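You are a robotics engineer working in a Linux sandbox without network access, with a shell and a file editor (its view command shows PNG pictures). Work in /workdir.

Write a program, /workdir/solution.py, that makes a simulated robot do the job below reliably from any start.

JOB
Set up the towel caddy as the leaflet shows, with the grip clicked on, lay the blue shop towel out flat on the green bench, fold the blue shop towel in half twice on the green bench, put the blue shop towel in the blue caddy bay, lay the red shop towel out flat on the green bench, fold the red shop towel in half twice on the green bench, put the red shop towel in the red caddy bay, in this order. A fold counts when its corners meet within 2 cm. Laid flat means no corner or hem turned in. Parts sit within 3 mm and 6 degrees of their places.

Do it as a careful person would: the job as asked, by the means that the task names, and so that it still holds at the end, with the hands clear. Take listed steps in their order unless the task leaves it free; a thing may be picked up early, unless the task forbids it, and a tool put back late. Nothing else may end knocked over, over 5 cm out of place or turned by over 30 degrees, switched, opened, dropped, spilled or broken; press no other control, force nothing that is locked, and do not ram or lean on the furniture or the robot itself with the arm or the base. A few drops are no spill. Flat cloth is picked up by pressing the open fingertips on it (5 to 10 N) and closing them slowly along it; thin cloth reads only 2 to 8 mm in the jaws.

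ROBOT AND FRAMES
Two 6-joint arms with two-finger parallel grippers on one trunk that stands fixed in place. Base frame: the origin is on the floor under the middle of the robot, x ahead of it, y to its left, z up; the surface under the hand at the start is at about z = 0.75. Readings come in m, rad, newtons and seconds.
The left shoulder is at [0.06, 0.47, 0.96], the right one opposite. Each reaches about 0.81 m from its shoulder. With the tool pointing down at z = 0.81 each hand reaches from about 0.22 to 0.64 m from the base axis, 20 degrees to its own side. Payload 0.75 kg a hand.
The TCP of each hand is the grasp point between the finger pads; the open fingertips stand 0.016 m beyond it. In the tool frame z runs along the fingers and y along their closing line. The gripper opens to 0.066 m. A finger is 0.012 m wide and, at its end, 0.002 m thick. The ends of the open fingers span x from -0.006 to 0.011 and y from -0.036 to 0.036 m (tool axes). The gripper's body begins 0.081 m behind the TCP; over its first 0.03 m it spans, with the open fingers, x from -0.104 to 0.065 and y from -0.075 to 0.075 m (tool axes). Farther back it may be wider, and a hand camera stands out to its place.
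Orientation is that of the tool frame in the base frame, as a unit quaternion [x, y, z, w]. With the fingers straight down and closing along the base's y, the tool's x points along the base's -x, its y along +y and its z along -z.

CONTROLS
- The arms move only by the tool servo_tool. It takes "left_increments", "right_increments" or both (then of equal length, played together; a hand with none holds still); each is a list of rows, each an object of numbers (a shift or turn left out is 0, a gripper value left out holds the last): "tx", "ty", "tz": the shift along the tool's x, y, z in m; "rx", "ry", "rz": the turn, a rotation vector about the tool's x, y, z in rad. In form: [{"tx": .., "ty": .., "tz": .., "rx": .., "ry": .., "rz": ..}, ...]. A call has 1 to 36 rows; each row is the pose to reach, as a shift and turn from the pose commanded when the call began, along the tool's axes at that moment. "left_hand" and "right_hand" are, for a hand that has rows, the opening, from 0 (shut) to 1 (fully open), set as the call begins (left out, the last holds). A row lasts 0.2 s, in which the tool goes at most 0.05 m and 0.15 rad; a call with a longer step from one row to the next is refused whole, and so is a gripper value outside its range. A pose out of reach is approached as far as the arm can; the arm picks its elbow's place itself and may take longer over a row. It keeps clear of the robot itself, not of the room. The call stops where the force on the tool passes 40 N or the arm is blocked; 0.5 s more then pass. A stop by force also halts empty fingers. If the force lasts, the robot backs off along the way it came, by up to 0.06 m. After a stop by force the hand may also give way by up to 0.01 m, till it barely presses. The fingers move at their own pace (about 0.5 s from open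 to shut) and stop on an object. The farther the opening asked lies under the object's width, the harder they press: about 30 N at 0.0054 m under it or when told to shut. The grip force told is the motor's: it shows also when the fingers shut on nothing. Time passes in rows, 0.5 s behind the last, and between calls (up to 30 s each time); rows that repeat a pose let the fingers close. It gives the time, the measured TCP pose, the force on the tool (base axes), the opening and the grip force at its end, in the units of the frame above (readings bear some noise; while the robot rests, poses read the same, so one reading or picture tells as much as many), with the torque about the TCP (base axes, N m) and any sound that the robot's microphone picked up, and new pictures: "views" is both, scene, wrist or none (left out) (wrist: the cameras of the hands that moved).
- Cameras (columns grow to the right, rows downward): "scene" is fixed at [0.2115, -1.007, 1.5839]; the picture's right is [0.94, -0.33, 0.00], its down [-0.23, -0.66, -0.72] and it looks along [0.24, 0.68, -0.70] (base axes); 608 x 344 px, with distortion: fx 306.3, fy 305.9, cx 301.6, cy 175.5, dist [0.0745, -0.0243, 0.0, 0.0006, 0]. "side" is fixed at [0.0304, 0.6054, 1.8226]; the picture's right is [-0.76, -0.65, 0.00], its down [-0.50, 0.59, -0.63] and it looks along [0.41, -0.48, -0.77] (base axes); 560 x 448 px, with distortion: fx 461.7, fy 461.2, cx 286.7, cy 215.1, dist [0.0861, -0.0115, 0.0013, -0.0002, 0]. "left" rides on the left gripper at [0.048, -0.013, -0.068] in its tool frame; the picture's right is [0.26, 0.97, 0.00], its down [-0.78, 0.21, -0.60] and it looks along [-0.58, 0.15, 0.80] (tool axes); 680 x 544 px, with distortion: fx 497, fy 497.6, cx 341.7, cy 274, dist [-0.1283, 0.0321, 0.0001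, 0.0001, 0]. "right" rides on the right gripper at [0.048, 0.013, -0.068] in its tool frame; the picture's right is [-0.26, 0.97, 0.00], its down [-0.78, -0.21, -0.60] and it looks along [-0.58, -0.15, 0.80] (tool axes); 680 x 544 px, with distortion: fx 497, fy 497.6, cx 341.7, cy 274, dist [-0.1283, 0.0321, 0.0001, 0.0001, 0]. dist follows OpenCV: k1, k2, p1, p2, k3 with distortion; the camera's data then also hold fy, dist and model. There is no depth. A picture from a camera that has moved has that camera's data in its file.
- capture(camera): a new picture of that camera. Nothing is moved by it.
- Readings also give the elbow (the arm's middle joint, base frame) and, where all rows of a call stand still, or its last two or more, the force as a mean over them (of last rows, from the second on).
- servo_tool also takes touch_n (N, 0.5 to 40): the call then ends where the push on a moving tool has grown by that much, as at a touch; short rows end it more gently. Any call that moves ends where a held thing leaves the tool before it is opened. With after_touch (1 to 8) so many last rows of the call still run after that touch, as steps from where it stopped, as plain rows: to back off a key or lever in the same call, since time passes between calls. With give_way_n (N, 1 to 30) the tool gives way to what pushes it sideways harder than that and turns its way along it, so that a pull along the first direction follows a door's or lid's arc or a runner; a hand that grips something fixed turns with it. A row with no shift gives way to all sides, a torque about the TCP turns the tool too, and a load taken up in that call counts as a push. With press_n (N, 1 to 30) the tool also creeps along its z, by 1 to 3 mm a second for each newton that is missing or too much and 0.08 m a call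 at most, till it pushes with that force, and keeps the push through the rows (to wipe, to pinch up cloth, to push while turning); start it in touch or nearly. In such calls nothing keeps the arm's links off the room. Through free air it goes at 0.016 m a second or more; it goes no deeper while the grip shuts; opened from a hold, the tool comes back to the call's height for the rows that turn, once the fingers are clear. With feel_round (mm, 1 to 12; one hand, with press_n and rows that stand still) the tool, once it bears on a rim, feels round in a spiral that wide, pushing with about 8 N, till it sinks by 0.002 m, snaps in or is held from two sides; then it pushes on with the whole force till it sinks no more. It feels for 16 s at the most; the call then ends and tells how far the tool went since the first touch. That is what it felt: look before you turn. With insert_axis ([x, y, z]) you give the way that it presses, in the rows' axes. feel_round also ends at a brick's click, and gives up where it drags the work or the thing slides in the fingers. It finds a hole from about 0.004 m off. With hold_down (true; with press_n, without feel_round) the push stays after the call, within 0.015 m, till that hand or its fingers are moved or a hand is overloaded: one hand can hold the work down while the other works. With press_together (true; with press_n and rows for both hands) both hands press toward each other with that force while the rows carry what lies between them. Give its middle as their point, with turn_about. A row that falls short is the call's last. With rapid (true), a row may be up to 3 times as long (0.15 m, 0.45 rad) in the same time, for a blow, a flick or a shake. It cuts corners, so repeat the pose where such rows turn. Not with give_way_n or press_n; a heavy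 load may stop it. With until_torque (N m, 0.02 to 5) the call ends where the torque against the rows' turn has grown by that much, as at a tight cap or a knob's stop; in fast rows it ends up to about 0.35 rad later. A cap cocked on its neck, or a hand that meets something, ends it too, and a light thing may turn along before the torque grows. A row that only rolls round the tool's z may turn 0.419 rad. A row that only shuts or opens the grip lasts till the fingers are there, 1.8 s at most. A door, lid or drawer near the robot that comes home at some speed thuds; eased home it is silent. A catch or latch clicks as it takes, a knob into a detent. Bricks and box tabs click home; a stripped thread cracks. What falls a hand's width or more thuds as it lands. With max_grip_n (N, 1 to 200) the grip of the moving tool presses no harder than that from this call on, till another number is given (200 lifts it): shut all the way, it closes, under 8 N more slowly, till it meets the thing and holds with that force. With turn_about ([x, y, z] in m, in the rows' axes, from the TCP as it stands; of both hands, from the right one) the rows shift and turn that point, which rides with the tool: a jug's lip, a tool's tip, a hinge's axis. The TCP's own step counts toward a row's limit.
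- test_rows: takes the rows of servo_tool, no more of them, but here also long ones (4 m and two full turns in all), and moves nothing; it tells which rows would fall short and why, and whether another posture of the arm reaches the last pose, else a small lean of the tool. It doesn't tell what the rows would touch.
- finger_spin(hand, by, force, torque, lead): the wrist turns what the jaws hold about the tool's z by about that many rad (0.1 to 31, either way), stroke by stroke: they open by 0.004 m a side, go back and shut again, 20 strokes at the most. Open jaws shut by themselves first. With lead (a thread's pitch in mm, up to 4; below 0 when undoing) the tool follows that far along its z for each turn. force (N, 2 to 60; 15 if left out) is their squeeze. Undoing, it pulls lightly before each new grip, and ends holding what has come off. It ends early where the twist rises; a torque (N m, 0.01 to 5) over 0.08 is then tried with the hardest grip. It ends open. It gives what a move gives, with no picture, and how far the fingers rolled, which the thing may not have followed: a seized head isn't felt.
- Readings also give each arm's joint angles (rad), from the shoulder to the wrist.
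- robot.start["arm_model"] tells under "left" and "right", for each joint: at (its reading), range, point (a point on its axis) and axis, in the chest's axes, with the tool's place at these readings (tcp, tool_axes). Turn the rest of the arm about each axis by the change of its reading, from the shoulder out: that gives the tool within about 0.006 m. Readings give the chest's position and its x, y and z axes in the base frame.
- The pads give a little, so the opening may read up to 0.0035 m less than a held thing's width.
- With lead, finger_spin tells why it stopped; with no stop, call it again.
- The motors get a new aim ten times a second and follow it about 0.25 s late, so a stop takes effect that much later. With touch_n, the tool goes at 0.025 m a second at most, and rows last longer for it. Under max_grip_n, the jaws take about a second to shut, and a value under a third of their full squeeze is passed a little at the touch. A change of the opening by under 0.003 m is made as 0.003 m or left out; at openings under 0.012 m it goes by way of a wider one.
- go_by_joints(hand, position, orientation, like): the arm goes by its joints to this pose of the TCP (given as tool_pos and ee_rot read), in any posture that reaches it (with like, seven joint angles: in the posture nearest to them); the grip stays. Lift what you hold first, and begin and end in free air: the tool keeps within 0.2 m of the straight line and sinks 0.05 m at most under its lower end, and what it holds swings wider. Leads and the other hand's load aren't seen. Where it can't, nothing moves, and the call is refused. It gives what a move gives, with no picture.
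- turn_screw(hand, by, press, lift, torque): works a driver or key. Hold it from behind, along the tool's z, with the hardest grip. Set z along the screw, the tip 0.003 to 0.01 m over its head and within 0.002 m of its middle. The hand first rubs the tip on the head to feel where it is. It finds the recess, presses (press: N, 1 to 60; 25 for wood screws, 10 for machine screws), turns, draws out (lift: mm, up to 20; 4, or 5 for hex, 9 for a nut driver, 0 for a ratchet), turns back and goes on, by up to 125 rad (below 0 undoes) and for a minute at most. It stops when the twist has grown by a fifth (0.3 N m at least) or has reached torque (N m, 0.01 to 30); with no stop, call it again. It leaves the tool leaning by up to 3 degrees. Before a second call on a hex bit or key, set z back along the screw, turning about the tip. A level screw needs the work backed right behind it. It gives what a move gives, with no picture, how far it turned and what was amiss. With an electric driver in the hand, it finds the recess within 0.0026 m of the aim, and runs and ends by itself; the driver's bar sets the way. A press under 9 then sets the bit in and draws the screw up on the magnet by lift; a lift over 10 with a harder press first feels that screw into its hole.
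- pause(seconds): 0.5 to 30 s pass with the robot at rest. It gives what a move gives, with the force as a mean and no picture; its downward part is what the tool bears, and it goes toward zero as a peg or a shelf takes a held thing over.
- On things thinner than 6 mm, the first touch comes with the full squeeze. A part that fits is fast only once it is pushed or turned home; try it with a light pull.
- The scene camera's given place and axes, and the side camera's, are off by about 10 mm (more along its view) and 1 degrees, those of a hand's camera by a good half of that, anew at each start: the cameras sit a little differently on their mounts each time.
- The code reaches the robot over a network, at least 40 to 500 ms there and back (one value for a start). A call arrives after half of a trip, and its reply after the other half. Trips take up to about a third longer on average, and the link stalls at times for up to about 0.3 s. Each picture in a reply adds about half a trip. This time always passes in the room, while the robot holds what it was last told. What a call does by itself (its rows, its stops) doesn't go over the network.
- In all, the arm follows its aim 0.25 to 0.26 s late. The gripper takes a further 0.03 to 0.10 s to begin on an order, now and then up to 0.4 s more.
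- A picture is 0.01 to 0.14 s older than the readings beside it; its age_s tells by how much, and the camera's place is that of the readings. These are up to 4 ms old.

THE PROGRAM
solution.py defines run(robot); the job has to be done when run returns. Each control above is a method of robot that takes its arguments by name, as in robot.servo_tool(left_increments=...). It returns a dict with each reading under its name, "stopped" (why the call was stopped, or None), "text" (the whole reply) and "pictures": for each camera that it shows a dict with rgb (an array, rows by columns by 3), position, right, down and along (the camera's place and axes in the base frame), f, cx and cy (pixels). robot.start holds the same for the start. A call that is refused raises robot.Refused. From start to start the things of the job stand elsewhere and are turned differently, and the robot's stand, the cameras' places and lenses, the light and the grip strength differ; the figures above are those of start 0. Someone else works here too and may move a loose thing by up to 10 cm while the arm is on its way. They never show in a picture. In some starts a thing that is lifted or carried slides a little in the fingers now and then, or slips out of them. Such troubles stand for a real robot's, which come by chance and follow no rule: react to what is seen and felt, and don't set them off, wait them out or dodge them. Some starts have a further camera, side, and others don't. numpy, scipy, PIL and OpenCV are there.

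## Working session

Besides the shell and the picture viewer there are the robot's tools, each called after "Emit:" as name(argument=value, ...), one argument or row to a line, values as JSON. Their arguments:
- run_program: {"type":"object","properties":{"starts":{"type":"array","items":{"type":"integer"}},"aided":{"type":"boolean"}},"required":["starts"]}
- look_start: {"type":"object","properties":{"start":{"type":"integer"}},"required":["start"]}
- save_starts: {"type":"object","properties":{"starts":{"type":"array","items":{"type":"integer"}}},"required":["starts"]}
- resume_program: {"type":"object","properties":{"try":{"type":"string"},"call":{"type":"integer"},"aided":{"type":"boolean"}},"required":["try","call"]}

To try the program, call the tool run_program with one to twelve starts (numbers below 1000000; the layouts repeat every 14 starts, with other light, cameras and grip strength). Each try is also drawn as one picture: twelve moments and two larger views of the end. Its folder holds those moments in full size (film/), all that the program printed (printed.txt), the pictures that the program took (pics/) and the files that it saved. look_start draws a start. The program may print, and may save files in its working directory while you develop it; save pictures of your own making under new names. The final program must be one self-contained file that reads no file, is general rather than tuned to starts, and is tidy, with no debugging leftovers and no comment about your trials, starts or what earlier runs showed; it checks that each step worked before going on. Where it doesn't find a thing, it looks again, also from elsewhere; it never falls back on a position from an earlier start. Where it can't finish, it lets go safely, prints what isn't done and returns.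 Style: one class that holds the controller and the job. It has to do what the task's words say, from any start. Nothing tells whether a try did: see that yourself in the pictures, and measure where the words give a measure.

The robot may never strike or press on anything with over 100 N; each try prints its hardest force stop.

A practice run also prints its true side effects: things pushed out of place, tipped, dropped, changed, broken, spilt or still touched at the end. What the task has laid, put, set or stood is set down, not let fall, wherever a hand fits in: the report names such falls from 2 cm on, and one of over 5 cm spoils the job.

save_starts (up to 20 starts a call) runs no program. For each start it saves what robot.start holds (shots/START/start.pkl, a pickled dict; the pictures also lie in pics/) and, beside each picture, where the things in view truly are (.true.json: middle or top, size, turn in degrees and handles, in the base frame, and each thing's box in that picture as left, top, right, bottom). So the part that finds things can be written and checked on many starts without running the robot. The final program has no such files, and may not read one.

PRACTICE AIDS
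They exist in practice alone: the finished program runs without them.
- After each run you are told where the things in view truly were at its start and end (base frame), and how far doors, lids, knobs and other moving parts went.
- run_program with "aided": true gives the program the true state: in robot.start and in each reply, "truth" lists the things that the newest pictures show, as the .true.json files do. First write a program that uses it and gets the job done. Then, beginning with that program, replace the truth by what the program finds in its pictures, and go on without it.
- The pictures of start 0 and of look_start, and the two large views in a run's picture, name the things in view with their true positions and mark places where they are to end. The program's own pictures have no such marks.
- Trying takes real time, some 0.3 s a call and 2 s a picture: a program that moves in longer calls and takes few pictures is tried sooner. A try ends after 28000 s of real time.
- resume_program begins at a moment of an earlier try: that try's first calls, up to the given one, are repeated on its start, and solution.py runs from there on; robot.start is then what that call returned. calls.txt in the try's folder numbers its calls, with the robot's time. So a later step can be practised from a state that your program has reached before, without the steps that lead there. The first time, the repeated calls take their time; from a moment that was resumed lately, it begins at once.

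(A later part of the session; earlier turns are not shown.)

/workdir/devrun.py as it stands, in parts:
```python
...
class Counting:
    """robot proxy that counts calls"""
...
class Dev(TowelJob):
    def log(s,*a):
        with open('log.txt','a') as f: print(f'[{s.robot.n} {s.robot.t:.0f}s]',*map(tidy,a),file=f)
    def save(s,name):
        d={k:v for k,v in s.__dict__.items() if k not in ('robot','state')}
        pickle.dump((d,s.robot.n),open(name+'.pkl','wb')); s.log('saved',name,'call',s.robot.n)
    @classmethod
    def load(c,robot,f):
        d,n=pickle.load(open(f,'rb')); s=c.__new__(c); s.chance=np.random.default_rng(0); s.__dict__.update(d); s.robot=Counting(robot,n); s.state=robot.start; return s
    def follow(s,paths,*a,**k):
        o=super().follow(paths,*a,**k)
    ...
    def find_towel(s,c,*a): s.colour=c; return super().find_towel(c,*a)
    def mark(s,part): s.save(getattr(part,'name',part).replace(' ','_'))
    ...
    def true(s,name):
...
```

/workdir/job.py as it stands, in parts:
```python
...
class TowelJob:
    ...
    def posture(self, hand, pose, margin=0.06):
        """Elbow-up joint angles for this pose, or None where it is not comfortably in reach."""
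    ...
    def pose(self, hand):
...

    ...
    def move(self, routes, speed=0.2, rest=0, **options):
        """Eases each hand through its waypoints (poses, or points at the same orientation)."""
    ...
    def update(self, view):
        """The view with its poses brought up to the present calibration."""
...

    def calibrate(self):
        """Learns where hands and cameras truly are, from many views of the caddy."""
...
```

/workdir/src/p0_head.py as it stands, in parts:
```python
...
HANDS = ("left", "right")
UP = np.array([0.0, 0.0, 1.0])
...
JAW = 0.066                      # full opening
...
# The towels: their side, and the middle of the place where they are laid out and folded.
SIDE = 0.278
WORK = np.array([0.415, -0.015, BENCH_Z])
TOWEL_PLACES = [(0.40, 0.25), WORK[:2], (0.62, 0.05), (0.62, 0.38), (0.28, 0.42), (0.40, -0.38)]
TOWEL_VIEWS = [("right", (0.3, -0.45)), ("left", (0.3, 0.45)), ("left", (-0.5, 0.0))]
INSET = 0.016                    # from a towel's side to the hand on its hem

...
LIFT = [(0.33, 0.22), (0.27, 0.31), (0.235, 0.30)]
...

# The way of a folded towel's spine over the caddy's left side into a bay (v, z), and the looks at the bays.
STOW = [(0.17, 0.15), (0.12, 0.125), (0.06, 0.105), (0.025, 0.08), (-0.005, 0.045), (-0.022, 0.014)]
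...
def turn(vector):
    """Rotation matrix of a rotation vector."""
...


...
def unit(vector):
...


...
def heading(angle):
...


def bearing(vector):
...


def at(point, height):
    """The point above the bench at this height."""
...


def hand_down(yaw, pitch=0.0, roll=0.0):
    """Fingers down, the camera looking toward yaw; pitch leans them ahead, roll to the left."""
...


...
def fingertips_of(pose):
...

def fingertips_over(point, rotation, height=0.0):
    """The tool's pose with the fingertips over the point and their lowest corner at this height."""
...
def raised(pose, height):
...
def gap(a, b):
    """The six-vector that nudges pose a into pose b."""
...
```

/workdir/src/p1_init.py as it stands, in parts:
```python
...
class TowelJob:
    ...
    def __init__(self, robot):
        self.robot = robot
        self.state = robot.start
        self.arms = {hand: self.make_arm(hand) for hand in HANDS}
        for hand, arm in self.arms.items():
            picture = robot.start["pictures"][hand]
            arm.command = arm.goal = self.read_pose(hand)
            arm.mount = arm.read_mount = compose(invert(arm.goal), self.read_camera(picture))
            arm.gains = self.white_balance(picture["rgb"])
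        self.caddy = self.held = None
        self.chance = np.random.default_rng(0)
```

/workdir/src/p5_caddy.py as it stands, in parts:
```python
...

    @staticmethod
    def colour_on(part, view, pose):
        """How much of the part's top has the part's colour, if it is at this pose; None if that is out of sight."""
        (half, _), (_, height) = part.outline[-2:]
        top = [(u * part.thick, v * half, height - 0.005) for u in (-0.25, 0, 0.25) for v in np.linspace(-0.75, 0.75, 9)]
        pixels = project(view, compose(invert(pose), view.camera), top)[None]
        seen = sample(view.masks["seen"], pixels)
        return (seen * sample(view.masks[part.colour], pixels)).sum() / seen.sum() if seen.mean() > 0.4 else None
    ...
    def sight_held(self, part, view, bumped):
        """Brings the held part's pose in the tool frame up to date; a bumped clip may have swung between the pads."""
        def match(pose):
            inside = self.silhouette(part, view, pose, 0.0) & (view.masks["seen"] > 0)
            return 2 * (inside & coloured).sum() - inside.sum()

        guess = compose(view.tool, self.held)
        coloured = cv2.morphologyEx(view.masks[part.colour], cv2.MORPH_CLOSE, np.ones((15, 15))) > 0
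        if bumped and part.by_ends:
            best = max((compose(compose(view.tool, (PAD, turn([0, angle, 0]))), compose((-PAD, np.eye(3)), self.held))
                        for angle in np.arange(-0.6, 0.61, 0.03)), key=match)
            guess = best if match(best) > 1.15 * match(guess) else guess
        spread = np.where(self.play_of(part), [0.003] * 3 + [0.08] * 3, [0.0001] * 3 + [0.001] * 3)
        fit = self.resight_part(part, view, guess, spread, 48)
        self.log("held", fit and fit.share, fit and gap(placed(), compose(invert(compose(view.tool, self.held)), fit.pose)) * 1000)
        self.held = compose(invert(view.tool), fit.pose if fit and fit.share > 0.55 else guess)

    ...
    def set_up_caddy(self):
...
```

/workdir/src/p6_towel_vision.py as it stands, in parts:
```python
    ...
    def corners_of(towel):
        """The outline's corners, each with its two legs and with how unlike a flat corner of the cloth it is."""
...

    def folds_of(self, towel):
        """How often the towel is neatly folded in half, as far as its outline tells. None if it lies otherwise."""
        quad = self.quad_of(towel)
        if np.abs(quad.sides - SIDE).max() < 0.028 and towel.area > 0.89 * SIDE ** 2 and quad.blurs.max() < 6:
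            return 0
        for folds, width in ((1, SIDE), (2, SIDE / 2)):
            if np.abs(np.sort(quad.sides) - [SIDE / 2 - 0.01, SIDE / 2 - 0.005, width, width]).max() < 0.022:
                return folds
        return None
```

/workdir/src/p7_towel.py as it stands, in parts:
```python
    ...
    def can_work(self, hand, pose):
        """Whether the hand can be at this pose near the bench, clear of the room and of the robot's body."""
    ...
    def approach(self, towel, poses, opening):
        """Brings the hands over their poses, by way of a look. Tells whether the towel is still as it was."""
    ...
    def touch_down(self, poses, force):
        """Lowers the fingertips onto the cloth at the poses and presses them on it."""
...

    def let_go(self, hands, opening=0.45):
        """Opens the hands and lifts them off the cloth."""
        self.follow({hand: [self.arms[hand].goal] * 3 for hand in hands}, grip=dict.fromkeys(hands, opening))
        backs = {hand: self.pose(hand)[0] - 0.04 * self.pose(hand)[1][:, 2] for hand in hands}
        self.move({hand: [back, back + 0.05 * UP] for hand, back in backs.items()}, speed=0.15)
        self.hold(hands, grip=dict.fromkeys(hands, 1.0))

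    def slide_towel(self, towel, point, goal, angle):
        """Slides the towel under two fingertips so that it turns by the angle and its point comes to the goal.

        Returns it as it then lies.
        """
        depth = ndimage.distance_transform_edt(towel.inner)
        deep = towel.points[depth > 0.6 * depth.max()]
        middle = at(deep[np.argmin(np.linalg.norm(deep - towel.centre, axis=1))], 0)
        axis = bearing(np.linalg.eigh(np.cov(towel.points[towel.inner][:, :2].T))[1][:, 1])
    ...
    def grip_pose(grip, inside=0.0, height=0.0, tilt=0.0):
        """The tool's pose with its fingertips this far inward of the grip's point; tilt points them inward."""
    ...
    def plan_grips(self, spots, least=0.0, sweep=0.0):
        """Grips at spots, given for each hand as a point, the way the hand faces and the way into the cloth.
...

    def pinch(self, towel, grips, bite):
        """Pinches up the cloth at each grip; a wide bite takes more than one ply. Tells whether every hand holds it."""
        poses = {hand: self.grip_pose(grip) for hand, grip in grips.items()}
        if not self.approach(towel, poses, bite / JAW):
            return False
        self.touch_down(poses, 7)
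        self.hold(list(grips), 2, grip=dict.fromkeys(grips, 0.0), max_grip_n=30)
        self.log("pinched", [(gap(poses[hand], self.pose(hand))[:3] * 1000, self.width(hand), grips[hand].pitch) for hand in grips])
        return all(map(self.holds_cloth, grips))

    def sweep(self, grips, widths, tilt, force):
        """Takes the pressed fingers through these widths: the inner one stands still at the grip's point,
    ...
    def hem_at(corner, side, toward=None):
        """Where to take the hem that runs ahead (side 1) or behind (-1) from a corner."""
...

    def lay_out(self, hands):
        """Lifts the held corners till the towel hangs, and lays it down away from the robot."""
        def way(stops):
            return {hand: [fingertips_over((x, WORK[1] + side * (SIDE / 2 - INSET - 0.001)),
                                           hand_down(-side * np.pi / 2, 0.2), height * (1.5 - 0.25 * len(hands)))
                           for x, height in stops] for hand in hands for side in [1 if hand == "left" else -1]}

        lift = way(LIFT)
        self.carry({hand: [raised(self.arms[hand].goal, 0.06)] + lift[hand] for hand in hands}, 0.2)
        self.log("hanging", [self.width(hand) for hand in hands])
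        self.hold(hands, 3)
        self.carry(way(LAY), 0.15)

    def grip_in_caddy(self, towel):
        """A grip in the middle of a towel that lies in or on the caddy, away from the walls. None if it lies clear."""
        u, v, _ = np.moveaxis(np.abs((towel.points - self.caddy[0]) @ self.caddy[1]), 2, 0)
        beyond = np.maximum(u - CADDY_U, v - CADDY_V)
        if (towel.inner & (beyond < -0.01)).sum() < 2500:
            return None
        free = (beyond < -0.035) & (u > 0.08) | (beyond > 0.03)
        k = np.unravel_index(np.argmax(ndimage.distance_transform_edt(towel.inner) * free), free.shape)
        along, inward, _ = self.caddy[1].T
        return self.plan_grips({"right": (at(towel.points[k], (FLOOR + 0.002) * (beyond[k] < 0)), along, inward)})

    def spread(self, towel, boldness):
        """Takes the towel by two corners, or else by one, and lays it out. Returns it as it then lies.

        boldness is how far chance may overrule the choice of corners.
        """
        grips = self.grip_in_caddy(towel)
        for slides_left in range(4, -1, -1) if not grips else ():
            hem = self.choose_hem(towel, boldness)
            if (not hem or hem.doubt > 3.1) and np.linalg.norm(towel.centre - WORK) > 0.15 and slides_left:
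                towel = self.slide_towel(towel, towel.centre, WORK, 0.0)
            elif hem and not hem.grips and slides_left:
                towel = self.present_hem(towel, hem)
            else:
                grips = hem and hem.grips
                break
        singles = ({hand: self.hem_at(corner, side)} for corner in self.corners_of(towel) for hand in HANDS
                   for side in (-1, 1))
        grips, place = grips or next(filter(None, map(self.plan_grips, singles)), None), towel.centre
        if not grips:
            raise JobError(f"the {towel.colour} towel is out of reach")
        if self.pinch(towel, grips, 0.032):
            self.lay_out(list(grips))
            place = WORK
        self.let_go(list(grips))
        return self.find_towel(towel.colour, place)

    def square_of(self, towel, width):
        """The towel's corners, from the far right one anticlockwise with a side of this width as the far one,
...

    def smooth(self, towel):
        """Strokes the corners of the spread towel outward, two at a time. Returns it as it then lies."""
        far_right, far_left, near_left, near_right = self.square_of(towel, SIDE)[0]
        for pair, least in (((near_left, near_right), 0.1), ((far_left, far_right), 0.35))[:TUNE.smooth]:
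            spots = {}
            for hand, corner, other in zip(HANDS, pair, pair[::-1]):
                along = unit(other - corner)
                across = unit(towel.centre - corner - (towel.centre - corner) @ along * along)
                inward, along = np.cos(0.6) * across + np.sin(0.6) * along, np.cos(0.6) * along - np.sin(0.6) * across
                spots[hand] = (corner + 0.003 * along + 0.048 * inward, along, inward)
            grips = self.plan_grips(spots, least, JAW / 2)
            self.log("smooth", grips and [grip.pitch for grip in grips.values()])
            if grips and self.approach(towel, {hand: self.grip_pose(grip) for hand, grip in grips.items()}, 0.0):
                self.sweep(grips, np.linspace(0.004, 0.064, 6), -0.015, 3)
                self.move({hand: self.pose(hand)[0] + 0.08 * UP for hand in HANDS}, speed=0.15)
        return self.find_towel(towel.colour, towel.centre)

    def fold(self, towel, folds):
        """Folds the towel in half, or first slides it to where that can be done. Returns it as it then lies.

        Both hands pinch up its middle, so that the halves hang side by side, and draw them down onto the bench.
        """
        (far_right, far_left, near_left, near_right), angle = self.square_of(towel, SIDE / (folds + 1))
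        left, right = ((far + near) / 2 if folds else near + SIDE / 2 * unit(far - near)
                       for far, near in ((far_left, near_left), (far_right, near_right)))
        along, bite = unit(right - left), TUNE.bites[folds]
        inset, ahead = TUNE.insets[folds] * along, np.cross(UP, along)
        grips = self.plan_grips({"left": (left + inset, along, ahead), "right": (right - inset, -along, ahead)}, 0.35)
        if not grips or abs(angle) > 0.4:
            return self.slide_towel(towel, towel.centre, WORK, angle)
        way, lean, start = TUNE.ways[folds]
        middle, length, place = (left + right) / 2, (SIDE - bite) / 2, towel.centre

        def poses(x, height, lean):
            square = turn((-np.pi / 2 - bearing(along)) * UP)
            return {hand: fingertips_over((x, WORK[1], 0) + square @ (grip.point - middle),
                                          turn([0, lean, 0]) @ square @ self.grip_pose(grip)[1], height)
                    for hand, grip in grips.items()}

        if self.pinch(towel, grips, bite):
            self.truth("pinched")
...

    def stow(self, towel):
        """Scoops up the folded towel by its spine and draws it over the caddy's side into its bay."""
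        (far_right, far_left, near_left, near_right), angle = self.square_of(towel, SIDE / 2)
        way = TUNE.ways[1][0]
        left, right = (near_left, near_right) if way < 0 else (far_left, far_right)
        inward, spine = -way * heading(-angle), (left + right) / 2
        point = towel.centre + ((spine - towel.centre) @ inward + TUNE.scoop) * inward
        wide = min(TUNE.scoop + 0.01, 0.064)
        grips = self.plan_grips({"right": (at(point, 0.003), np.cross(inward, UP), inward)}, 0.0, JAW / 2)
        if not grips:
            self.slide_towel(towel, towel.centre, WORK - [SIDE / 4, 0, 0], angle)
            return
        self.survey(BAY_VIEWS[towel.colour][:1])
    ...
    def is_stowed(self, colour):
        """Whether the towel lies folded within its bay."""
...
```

```bash
cd /workdir && python3 - <<'E'
f='src/p5_caddy.py'; s=open(f).read()
s=s.replace("for angle in np.arange(-0.6, 0.61, 0.03)), key=match)","for angle in np.linspace(0, 2.3 * part.lean, 21)), key=match)")
open(f,'w').write(s)

f='src/p6_towel_vision.py'; s=open(f).read()
s=s.replace('''    def folds_of(self, towel):''','''    @staticmethod
    def span_of(towel, point, way):
        """How far the towel reaches this way from a point on it."""
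        ahead, beside = ((towel.outline - point) @ axis for axis in (way, np.cross(UP, way)))
        return np.median(ahead[(ahead > 0) & (np.abs(beside) < 0.012)])

    def folds_of(self, towel):''')
open(f,'w').write(s)

f='src/p7_towel.py'; s=open(f).read()
def cut(a,b): return s[s.index(a):s.index(b)]
s=s.replace(cut("    def let_go(self","    def slide_towel("),'''    def let_go(self, hands, opening=0.45):
        """Opens the hands by stages and lifts them off the cloth."""
        self.follow({hand: [self.arms[hand].goal] * 3 for hand in hands}, grip=dict.fromkeys(hands, opening))
        self.follow({hand: [raised(self.arms[hand].goal, z) for z in (0.005, 0.01)] for hand in hands})
        self.move({hand: [self.arms[hand].goal[0] + z * UP for z in (0.005, 0.08)] for hand in hands}, speed=0.1,
                  grip=dict.fromkeys(hands, 1.0))

''')
s=s.replace('''    def pinch(self, towel, grips, bite):''','''    def plan_tow(self, routes):
        """The poses of shut fingertips that press on the cloth along routes of (point, way the hand faces),
        as far as they can go."""
        plans = [self.plan_grips({hand: (point + 0.005 * along, along, np.cross(UP, along))
                                  for hand, (point, along) in zip(routes, stops)}, 0.25)
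                 for stops in zip(*routes.values())]
        plans = list(itertools.takewhile(bool, plans))
        return {hand: [self.grip_pose(plan[hand]) for plan in plans] for hand in routes} if len(plans) > 1 else None

    def tow(self, towel, paths):
        """Draws the cloth along the bench under the fingertips; that leaves no crease. Returns the towel as it then lies."""
        poses, place = {hand: path[0] for hand, path in paths.items()}, towel.centre
        if self.approach(towel, poses, 0.0):
            self.touch_down(poses, 5)
            self.move({hand: path[1:] for hand, path in paths.items()}, speed=0.1, rest=1, forces=dict.fromkeys(paths, -5 * UP))
            self.log("towed", [(gap(path[-1], self.pose(hand))[:3] * 1000, fingertips_of(path[-1]) * 1000) for hand, path in paths.items()])
            self.move({hand: self.pose(hand)[0] + 0.09 * UP for hand in paths})
            ends = np.mean([path[-1][0] for path in paths.values()], 0)
            place = ends + 0.08 * unit(towel.centre - ends)
        self.hold(list(paths), grip=dict.fromkeys(paths, 1.0))
        return self.find_towel(towel.colour, place)

    def pinch(self, towel, grips, bite):''')
s=s.replace(cut("    def lay_out(self","    def grip_in_caddy("),'''    def lay_out(self, hands, way):
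        """Lifts the held corners till the towel hangs, and lays it down away from the robot (way 1) or toward it (-1)."""
        def route(stops):
            return {hand: [fingertips_over((x, WORK[1] + side * (SIDE / 2 - INSET - 0.001)),
                                           turn([0, -far * (way < 0), 0]) @ hand_down(-side * np.pi / 2, 0.2 + 0.5 * far), height)
                           for run, height in stops for x in [WORK[0] + way * run]
                           for far in [np.clip(x - 0.35, 0, 1) * (0.3 + 7 * height)]]
                    for hand in hands for side in [1 if hand == "left" else -1]}

        lift = route(LIFT)
        self.carry({hand: [raised(self.arms[hand].goal, 0.06)] + lift[hand] for hand in hands}, 0.2)
        self.log("hanging", [self.width(hand) for hand in hands])
        self.hold(hands, 3)
        self.truth("hanging")
        self.carry(route(LAY), 0.15)
        self.laid = way

''')
s=s.replace(cut("    def smooth(self","    def stow(self"),'''    def smooth(self, towel):
        """Strokes the corners of the spread towel outward, two at a time. Returns it as it then lies."""
        far_right, far_left, near_left, near_right = self.square_of(towel, SIDE)[0]
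        for pair, least in (((near_left, near_right), 0.1), ((far_left, far_right), 0.35))[::self.laid][:TUNE.smooth]:
            spots = {}
            for hand, corner, other in zip(HANDS, pair, pair[::-1]):
                along = unit(other - corner)
                across = unit(towel.centre - corner - (towel.centre - corner) @ along * along)
                inward, along = np.cos(0.6) * across + np.sin(0.6) * along, np.cos(0.6) * along - np.sin(0.6) * across
                spots[hand] = (corner + 0.003 * along + 0.048 * inward, along, inward)
            grips = self.plan_grips(spots, least, JAW / 2)
            self.log("smooth", grips and [grip.pitch for grip in grips.values()])
            if grips and self.approach(towel, {hand: self.grip_pose(grip) for hand, grip in grips.items()}, 0.0):
                self.sweep(grips, np.linspace(0.004, 0.064, 6), -0.015, 3)
                self.move({hand: self.pose(hand)[0] + 0.08 * UP for hand in HANDS}, speed=0.15)
        return self.find_towel(towel.colour, towel.centre)

    def fold(self, towel, folds):
        """Folds the towel in half, or first slides it to where that can be done. Returns it as it then lies.

        Both hands pinch up its middle, so that the halves hang side by side, and draw them down onto the bench.
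        """
        (far_right, far_left, near_left, near_right), angle = self.square_of(towel, SIDE / (folds + 1))
        way, bite, spots = -1 if folds else -self.laid, TUNE.bites[folds], []
        for side, far, near in ((-1, far_left, near_left), (1, far_right, near_right)):
            ahead = unit(far - near)
            spot = (far + near) / 2 + 0.03 * side * np.cross(UP, ahead)
            before, behind, beside = (self.span_of(towel, spot, axis) for axis in (ahead, -ahead, -side * np.cross(UP, ahead)))
            creased = 0.0 if folds else -way * np.clip(SIDE - before - behind, 0, 0.008)
            spots.append(spot + (before - behind + creased) / 2 * ahead + (TUNE.insets[folds] - beside) * side * np.cross(UP, ahead))
            self.log("spans", before * 1000, behind * 1000, beside * 1000, spots[-1] * 1000)
        left, right = spots
        along = unit(right - left)
        ahead = np.cross(UP, along)
        grips = self.plan_grips({"left": (left, along, ahead), "right": (right, -along, ahead)}, 0.35)
        if not grips or abs(angle) > 0.4:
            return self.slide_towel(towel, towel.centre, WORK, angle)
        middle, length, place = (left + right) / 2, SIDE / 2 - 0.014 * (folds + 1), towel.centre
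        drape, start = DRAPES[folds], WORK[0] - way * 0.105

        def poses(x, height):
            square = turn((-np.pi / 2 - bearing(along)) * UP)
            return {hand: fingertips_over((x, WORK[1], 0) + square @ (grip.point - middle), square @ self.grip_pose(grip)[1], height)
                    for hand, grip in grips.items()}

        if self.pinch(towel, grips, bite):
            self.truth("pinched")
            stops = [poses(start + way * length * run, length * height) for run, height in drape]
            lift = {hand: [self.grip_pose(grip, 0, 0.06), self.grip_pose(grip, 0, drape[0][1] * length), stops[0][hand]]
                    for hand, grip in grips.items()}
            self.carry(lift, 0.12)
            self.hold(HANDS, 2)
            self.truth("hanging")
            self.carry({hand: [stop[hand] for stop in stops[1:]] for hand in HANDS}, 0.12)
            self.truth("laid")
            self.log("widths", [self.width(hand) for hand in HANDS])
            place = (start + way * (length * drape[-1][0] - SIDE / 4), WORK[1])
        self.let_go(HANDS, 0.25)
        return self.find_towel(towel.colour, place)

''')
s=s.replace("way = TUNE.ways[1][0]\n","way = -1\n").replace("self.lay_out(list(grips))","self.lay_out(list(grips), 1)")
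open(f,'w').write(s)

f='src/p0_head.py'; s=open(f).read()
s=s.replace(s[s.index("LIFT = "):s.index("# The way of a folded towel's spine")],'''LIFT = [(-0.075, 0.22), (-0.135, 0.31), (-0.17, 0.30)]
LAY = [(-0.17, 0.27), (-0.12, 0.25), (-0.06, 0.22), (0.0, 0.16), (0.055, 0.085), (0.095, 0.035), (0.135, 0.006)]
DRAPES = [[(0.0, 1.2), (0.16, 1.06), (0.56, 0.97), (0.97, 0.85), (1.33, 0.63), (1.69, 0.33), (1.97, 0.06)],
          [(0.0, 1.27), (0.19, 1.12), (0.67, 1.01), (1.25, 0.87), (1.63, 0.65), (1.97, 0.35), (2.2, 0.07)]]
TUNE = SimpleNamespace(smooth=1, bites=(0.040, 0.066), insets=(0.020, 0.020),
                       scoop=0.054, tilt=0.05, force=4, release=0.6, steps=12, passes=1)

''')
s=s.replace("SIDE = 0.278","SIDE = 0.276").replace("WORK = np.array([0.415,","WORK = np.array([0.405,").replace("INSET = 0.016 ","INSET = 0.011 ")
open(f,'w').write(s)
f='src/p1_init.py'; s=open(f).read()
s=s.replace("        self.caddy = self.held = None\n","        self.caddy = self.held = None\n        self.laid = 1\n")
open(f,'w').write(s)
E
python3 build.py
cat > exp2.py <<'E'
from devrun import *
class Exp(Dev):
    def true_corners(s,c): return np.array(s.true(c+' shop towel')['own_corners'])
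    def corner(s,towel,i):
        C=s.true_corners(towel.colour); K=s.corners_of(towel)
        k=min(K,key=lambda k:np.linalg.norm((k.point-C[i])[:2])); s.log('corner',i,'rank',[j for j,x in enumerate(K) if x is k],'doubt',k.doubt,'off',((k.point-C[i])*1000).round()); return k
    @staticmethod
    def press_point(k): return k.point+.009*unit(k.ahead+k.behind)
    def tow_one(s,towel,k,stops,hand='left'):
        """stops: function of (p,out) -> list of points"""
        p=s.press_point(k); out=-unit(k.ahead+k.behind); pts=[p]+stops(p,out); best=None
        for d in (0,.5,-.5,1,-1,1.5,-1.5,2,-2):
            along=heading(bearing(-out)+d); P=s.plan_tow({hand:[(q,along) for q in pts]})
            if P and np.abs(np.diff([s.posture(hand,x)[5] for x in P[hand]])).max()<1.5 and (best is None or len(P[hand])>len(best[hand])): best=P
            if best and len(best[hand])==len(pts): break
        s.log('tow_one',d,best and len(best[hand]),len(pts)); return s.tow(towel,best) if best else towel
    def stretch(s,towel,pair):
        first,second=[s.corner(towel,i) for i in pair]
        way=1 if np.cross(second.point-first.point,UP)[0]>0 else -1
        L,R=[s.press_point(k) for k in ((second,first) if way>0 else (first,second))]
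        x=.49 if way>0 else .29; routes={h:[] for h in HANDS}
        for f in np.linspace(0,1,5):
            l=L+f*(at((x,WORK[1]+.127),0)-L); rr=R+f*(at((x,WORK[1]-.127),0)-R)
            routes['left'].append((l,unit(rr-l))); routes['right'].append((rr,unit(l-rr)))
        P=s.plan_tow(routes); s.log('stretch',pair,way,P and len(P['left']))
        return (s.tow(towel,P),True) if P else (towel,False)
    def take(s,towel,pair):
        first,second=[s.corner(towel,i) for i in pair]
        way=1 if np.cross(second.point-first.point,UP)[0]>0 else -1
        ends=sorted([s.hem_at(first,1,second.point),s.hem_at(second,-1,first.point)],key=lambda e:-e[0][1])
        grips=s.plan_grips(dict(zip(HANDS,ends)),.2)
        if s.pinch(towel,grips,.032): s.lay_out(HANDS,way)
        s.let_go(HANDS); return s.find_towel(towel.colour,WORK)
    def do_fold(s,towel,folds):
        for _ in range(3):
            a=towel.area; towel=s.fold(towel,folds)
            if towel.area<.8*a: break
        s.log('RESULT',folds+1,s.gaps(towel.colour,folds+1)); s.mark(f'{towel.colour}_fold{folds+1}')
        return towel
    def gaps(s,c,n):
        C=s.true_corners(c)*1000; D=lambda a,b,k:round(np.linalg.norm((C[a]-C[b])[:k]))
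        if n==1: return min([[(D(a,b,2),D(a,b,3)) for a,b in P] for P in (((0,1),(2,3)),((0,3),(1,2)))])
        return [max(D(a,b,k) for a in range(4) for b in range(4)) for k in (2,3)]
E
python3 - <<'E'
f='/workdir/devrun.py'; s=open(f).read()
s=s.replace("print(f'[{s.robot.n} {s.robot.t:.0f}s]',","print(f'[{s.robot.n} {s.robot.t:.0f}s]',").replace("s.log('saved',name,'call',s.robot.n)","s.log('saved',name,'call',s.robot.n,time.strftime('%H:%M:%S'))")
open(f,'w').write(s)
E
cat > solution.py <<'E'
import sys; sys.path.insert(0,'/workdir')
from exp2 import *
K=int(os.getcwd().split('start')[-1])
PLAN={15:'B',16:'B',22:'B',27:'B',17:'R1',19:'R1',20:'R2',21:'R2',23:'R3',26:'R3',24:'R4',25:'R5'}
def job_of(s,plan):
    if plan=='B':
        s.set_up_caddy(); towel=s.find_towel('blue'); pair=(2,3)
        towel,ok=s.stretch(towel,pair)
        if not ok:
            towel=s.tow_one(towel,s.corner(towel,2),lambda p,o:[p+[.02,-.05,0],p+[.08,-.1,0]]); towel,ok=s.stretch(towel,pair)
    else:
        b=s.find_towel('blue'); s.slide_towel(b,b.centre,at((.26,.42),0),0.0)
        towel=s.find_towel('red'); pair=(2,3) if plan=='R2' else (3,0)
        if plan=='R4':
            towel=s.tow_one(towel,s.corner(towel,3),lambda p,o:[p+.03*o,at((.42,.38),0),at((.36,.28),0),at((.34,.15),0),at((.36,.0),0),at((.42,-.08),0)])
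        elif plan=='R5':
            towel=s.tow_one(towel,s.corner(towel,0),lambda p,o:[p+.03*o,at((.33,.12),0),at((.33,-.05),0)])
        else:
            towel=s.tow_one(towel,s.corner(towel,3),lambda p,o:[p+.03*o,p+.06*o])
            if plan=='R3': towel=s.tow_one(towel,s.corner(towel,0),lambda p,o:[p+.03*o,at((.33,.12),0),at((.33,-.05),0)])
            else: towel=s.slide_towel(towel,towel.centre,WORK+[-.03,-.03,0] if plan=='R2' else WORK,0.0)
        towel,ok=s.stretch(towel,pair)
    s.mark('stretched'); towel=s.take(towel,pair); s.mark('flat')
    if towel.area<.85*SIDE**2: return
    TUNE.smooth=1+K%2; towel=s.smooth(towel); s.mark('smooth')
    towel=s.do_fold(s.do_fold(towel,0),1)
    if plan=='B':
        s.stow(towel); s.log('stowed',s.is_stowed('blue')); s.log('RESULT 3',s.gaps('blue',2))
@guarded
def run(robot):
    s=Exp(Counting(robot)); s.has_side='side' in robot.start['pictures']
    s.calibrate(); s.save('cal'); job_of(s,PLAN[K])
E
cat > t23.py <<'E'
from dev import *
from exp2 import *
class D(Exp):
    def log(s,*a): print(*map(tidy,a))
    def carry(s,routes,speed):
        for h,R in routes.items():
            for p in R:
                q=s.posture(h,p,.05)
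                print(h,(fingertips_of(p)*1000).round(),s.can_work(h,p),q is not None and q.round(2))
    def hold(s,*a,**k): pass
    def truth(s,t): pass
    def width(s,h): return 0
s=D.__new__(D); s.__dict__.update(pickle.load(open('runs/042_start15/cal.pkl','rb'))[0])
for w in (1,-1):
    for h in HANDS: s.arms[h].goal=fingertips_over((.4,0.1 if h=='left' else -.1),hand_down(-1.57 if h=='left' else 1.57,.3))
    s.lay_out(['left'],w)
E
python3 t23.py
```

```text
left [400. 100. 811.] True [ 0.74  0.56  1.59  0.3   0.81 -1.02]
left [330. 111. 971.] True [ 0.87  0.23  1.54  0.13  1.23 -0.74]
left [ 270.  111. 1061.] True [ 0.99  0.08  1.42  0.11  1.47 -0.58]
left [ 235.  111. 1051.] False [ 1.07  0.02  1.54  0.09  1.41 -0.51]
hanging [0]
left [ 235.  111. 1021.] False [ 1.07  0.02  1.63  0.1   1.31 -0.52]
left [ 285.  111. 1001.] True [ 0.96  0.12  1.58  0.12  1.28 -0.64]
left [345. 111. 971.] True [ 0.84  0.26  1.49  0.14  1.25 -0.76]
left [405. 111. 911.] True [ 0.73  0.43  1.44  0.19  1.13 -0.91]
left [460. 111. 836.] True [ 0.66  0.65  1.31  0.22  1.03 -1.02]
left [500. 111. 786.] True [ 0.61  0.85  1.13  0.22  1.04 -1.06]
left [540. 111. 757.] True [ 0.58  1.04  0.85  0.21  1.14 -1.07]
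left [400. 100. 811.] True [ 0.74  0.56  1.59  0.3   0.81 -1.02]
left [480. 111. 972.] True [ 0.67  0.42  1.27  0.12  1.07 -0.98]
left [ 540.  111. 1062.] True [ 0.61  0.43  1.04  0.12  1.06 -1.1 ]
left [ 575.  111. 1052.] True [ 0.57  0.49  1.    0.16  0.96 -1.18]
hanging [0]
left [ 575.  111. 1022.] True [ 0.57  0.53  1.03  0.16  0.96 -1.17]
left [ 525.  111. 1002.] True [ 0.62  0.46  1.15  0.12  1.03 -1.06]
left [465. 111. 971.] True [ 0.69  0.4   1.3   0.11  1.09 -0.95]
left [405. 111. 911.] True [ 0.76  0.39  1.5   0.13  1.04 -0.88]
left [350. 111. 836.] True [ 0.83  0.43  1.71  0.17  0.87 -0.84]
left [310. 111. 786.] True [ 0.9   0.46  1.86  0.19  0.68 -0.81]
left [270. 111. 757.] True [ 0.99  0.48  1.97  0.21  0.54 -0.75]
```

```bash
cd /workdir && ls && wc -l src/*.py exp2.py solution.py devrun.py && cat solution.py
```

```text
__pycache__
base.py
build.py
cal.pkl
cal2.pkl
dev.py
devrun.py
dry.py
dry2.py
exp1.py
exp2.py
fits.pkl
job.py
lg.sh
mont.py
p7_old.txt
pics
pri.pkl
runs
sh.py
shots
so.py
solution.py
src
ss.py
start0
sv.py
sw.py
t1.py
t10.py
t11.py
t12.py
t13.py
t14.py
t15.py
t16.py
t17.py
t18.py
t19.py
t2.py
t20.py
t21.py
t22.py
t23.py
t3.py
t4.py
t5.py
t6.py
t7.py
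t8.py
t9.py
v
vis.py
   182 src/p0_head.py
    77 src/p1_init.py
   184 src/p2_motion.py
   199 src/p3_vision.py
   115 src/p4_calib.py
   306 src/p5_caddy.py
   111 src/p6_towel_vision.py
   394 src/p7_towel.py
    43 exp2.py
    32 solution.py
   302 devrun.py
  1945 total
import sys; sys.path.insert(0,'/workdir')
from exp2 import *
K=int(os.getcwd().split('start')[-1])
PLAN={15:'B',16:'B',22:'B',27:'B',17:'R1',19:'R1',20:'R2',21:'R2',23:'R3',26:'R3',24:'R4',25:'R5'}
def job_of(s,plan):
    if plan=='B':
        s.set_up_caddy(); towel=s.find_towel('blue'); pair=(2,3)
        towel,ok=s.stretch(towel,pair)
        if not ok:
            towel=s.tow_one(towel,s.corner(towel,2),lambda p,o:[p+[.02,-.05,0],p+[.08,-.1,0]]); towel,ok=s.stretch(towel,pair)
    else:
        b=s.find_towel('blue'); s.slide_towel(b,b.centre,at((.26,.42),0),0.0)
        towel=s.find_towel('red'); pair=(2,3) if plan=='R2' else (3,0)
        if plan=='R4':
            towel=s.tow_one(towel,s.corner(towel,3),lambda p,o:[p+.03*o,at((.42,.38),0),at((.36,.28),0),at((.34,.15),0),at((.36,.0),0),at((.42,-.08),0)])
        elif plan=='R5':
            towel=s.tow_one(towel,s.corner(towel,0),lambda p,o:[p+.03*o,at((.33,.12),0),at((.33,-.05),0)])
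        else:
            towel=s.tow_one(towel,s.corner(towel,3),lambda p,o:[p+.03*o,p+.06*o])
            if plan=='R3': towel=s.tow_one(towel,s.corner(towel,0),lambda p,o:[p+.03*o,at((.33,.12),0),at((.33,-.05),0)])
            else: towel=s.slide_towel(towel,towel.centre,WORK+[-.03,-.03,0] if plan=='R2' else WORK,0.0)
        towel,ok=s.stretch(towel,pair)
    s.mark('stretched'); towel=s.take(towel,pair); s.mark('flat')
    if towel.area<.85*SIDE**2: return
    TUNE.smooth=1+K%2; towel=s.smooth(towel); s.mark('smooth')
    towel=s.do_fold(s.do_fold(towel,0),1)
    if plan=='B':
        s.stow(towel); s.log('stowed',s.is_stowed('blue')); s.log('RESULT 3',s.gaps('blue',2))
@guarded
def run(robot):
    s=Exp(Counting(robot)); s.has_side='side' in robot.start['pictures']
    s.calibrate(); s.save('cal'); job_of(s,PLAN[K])
```

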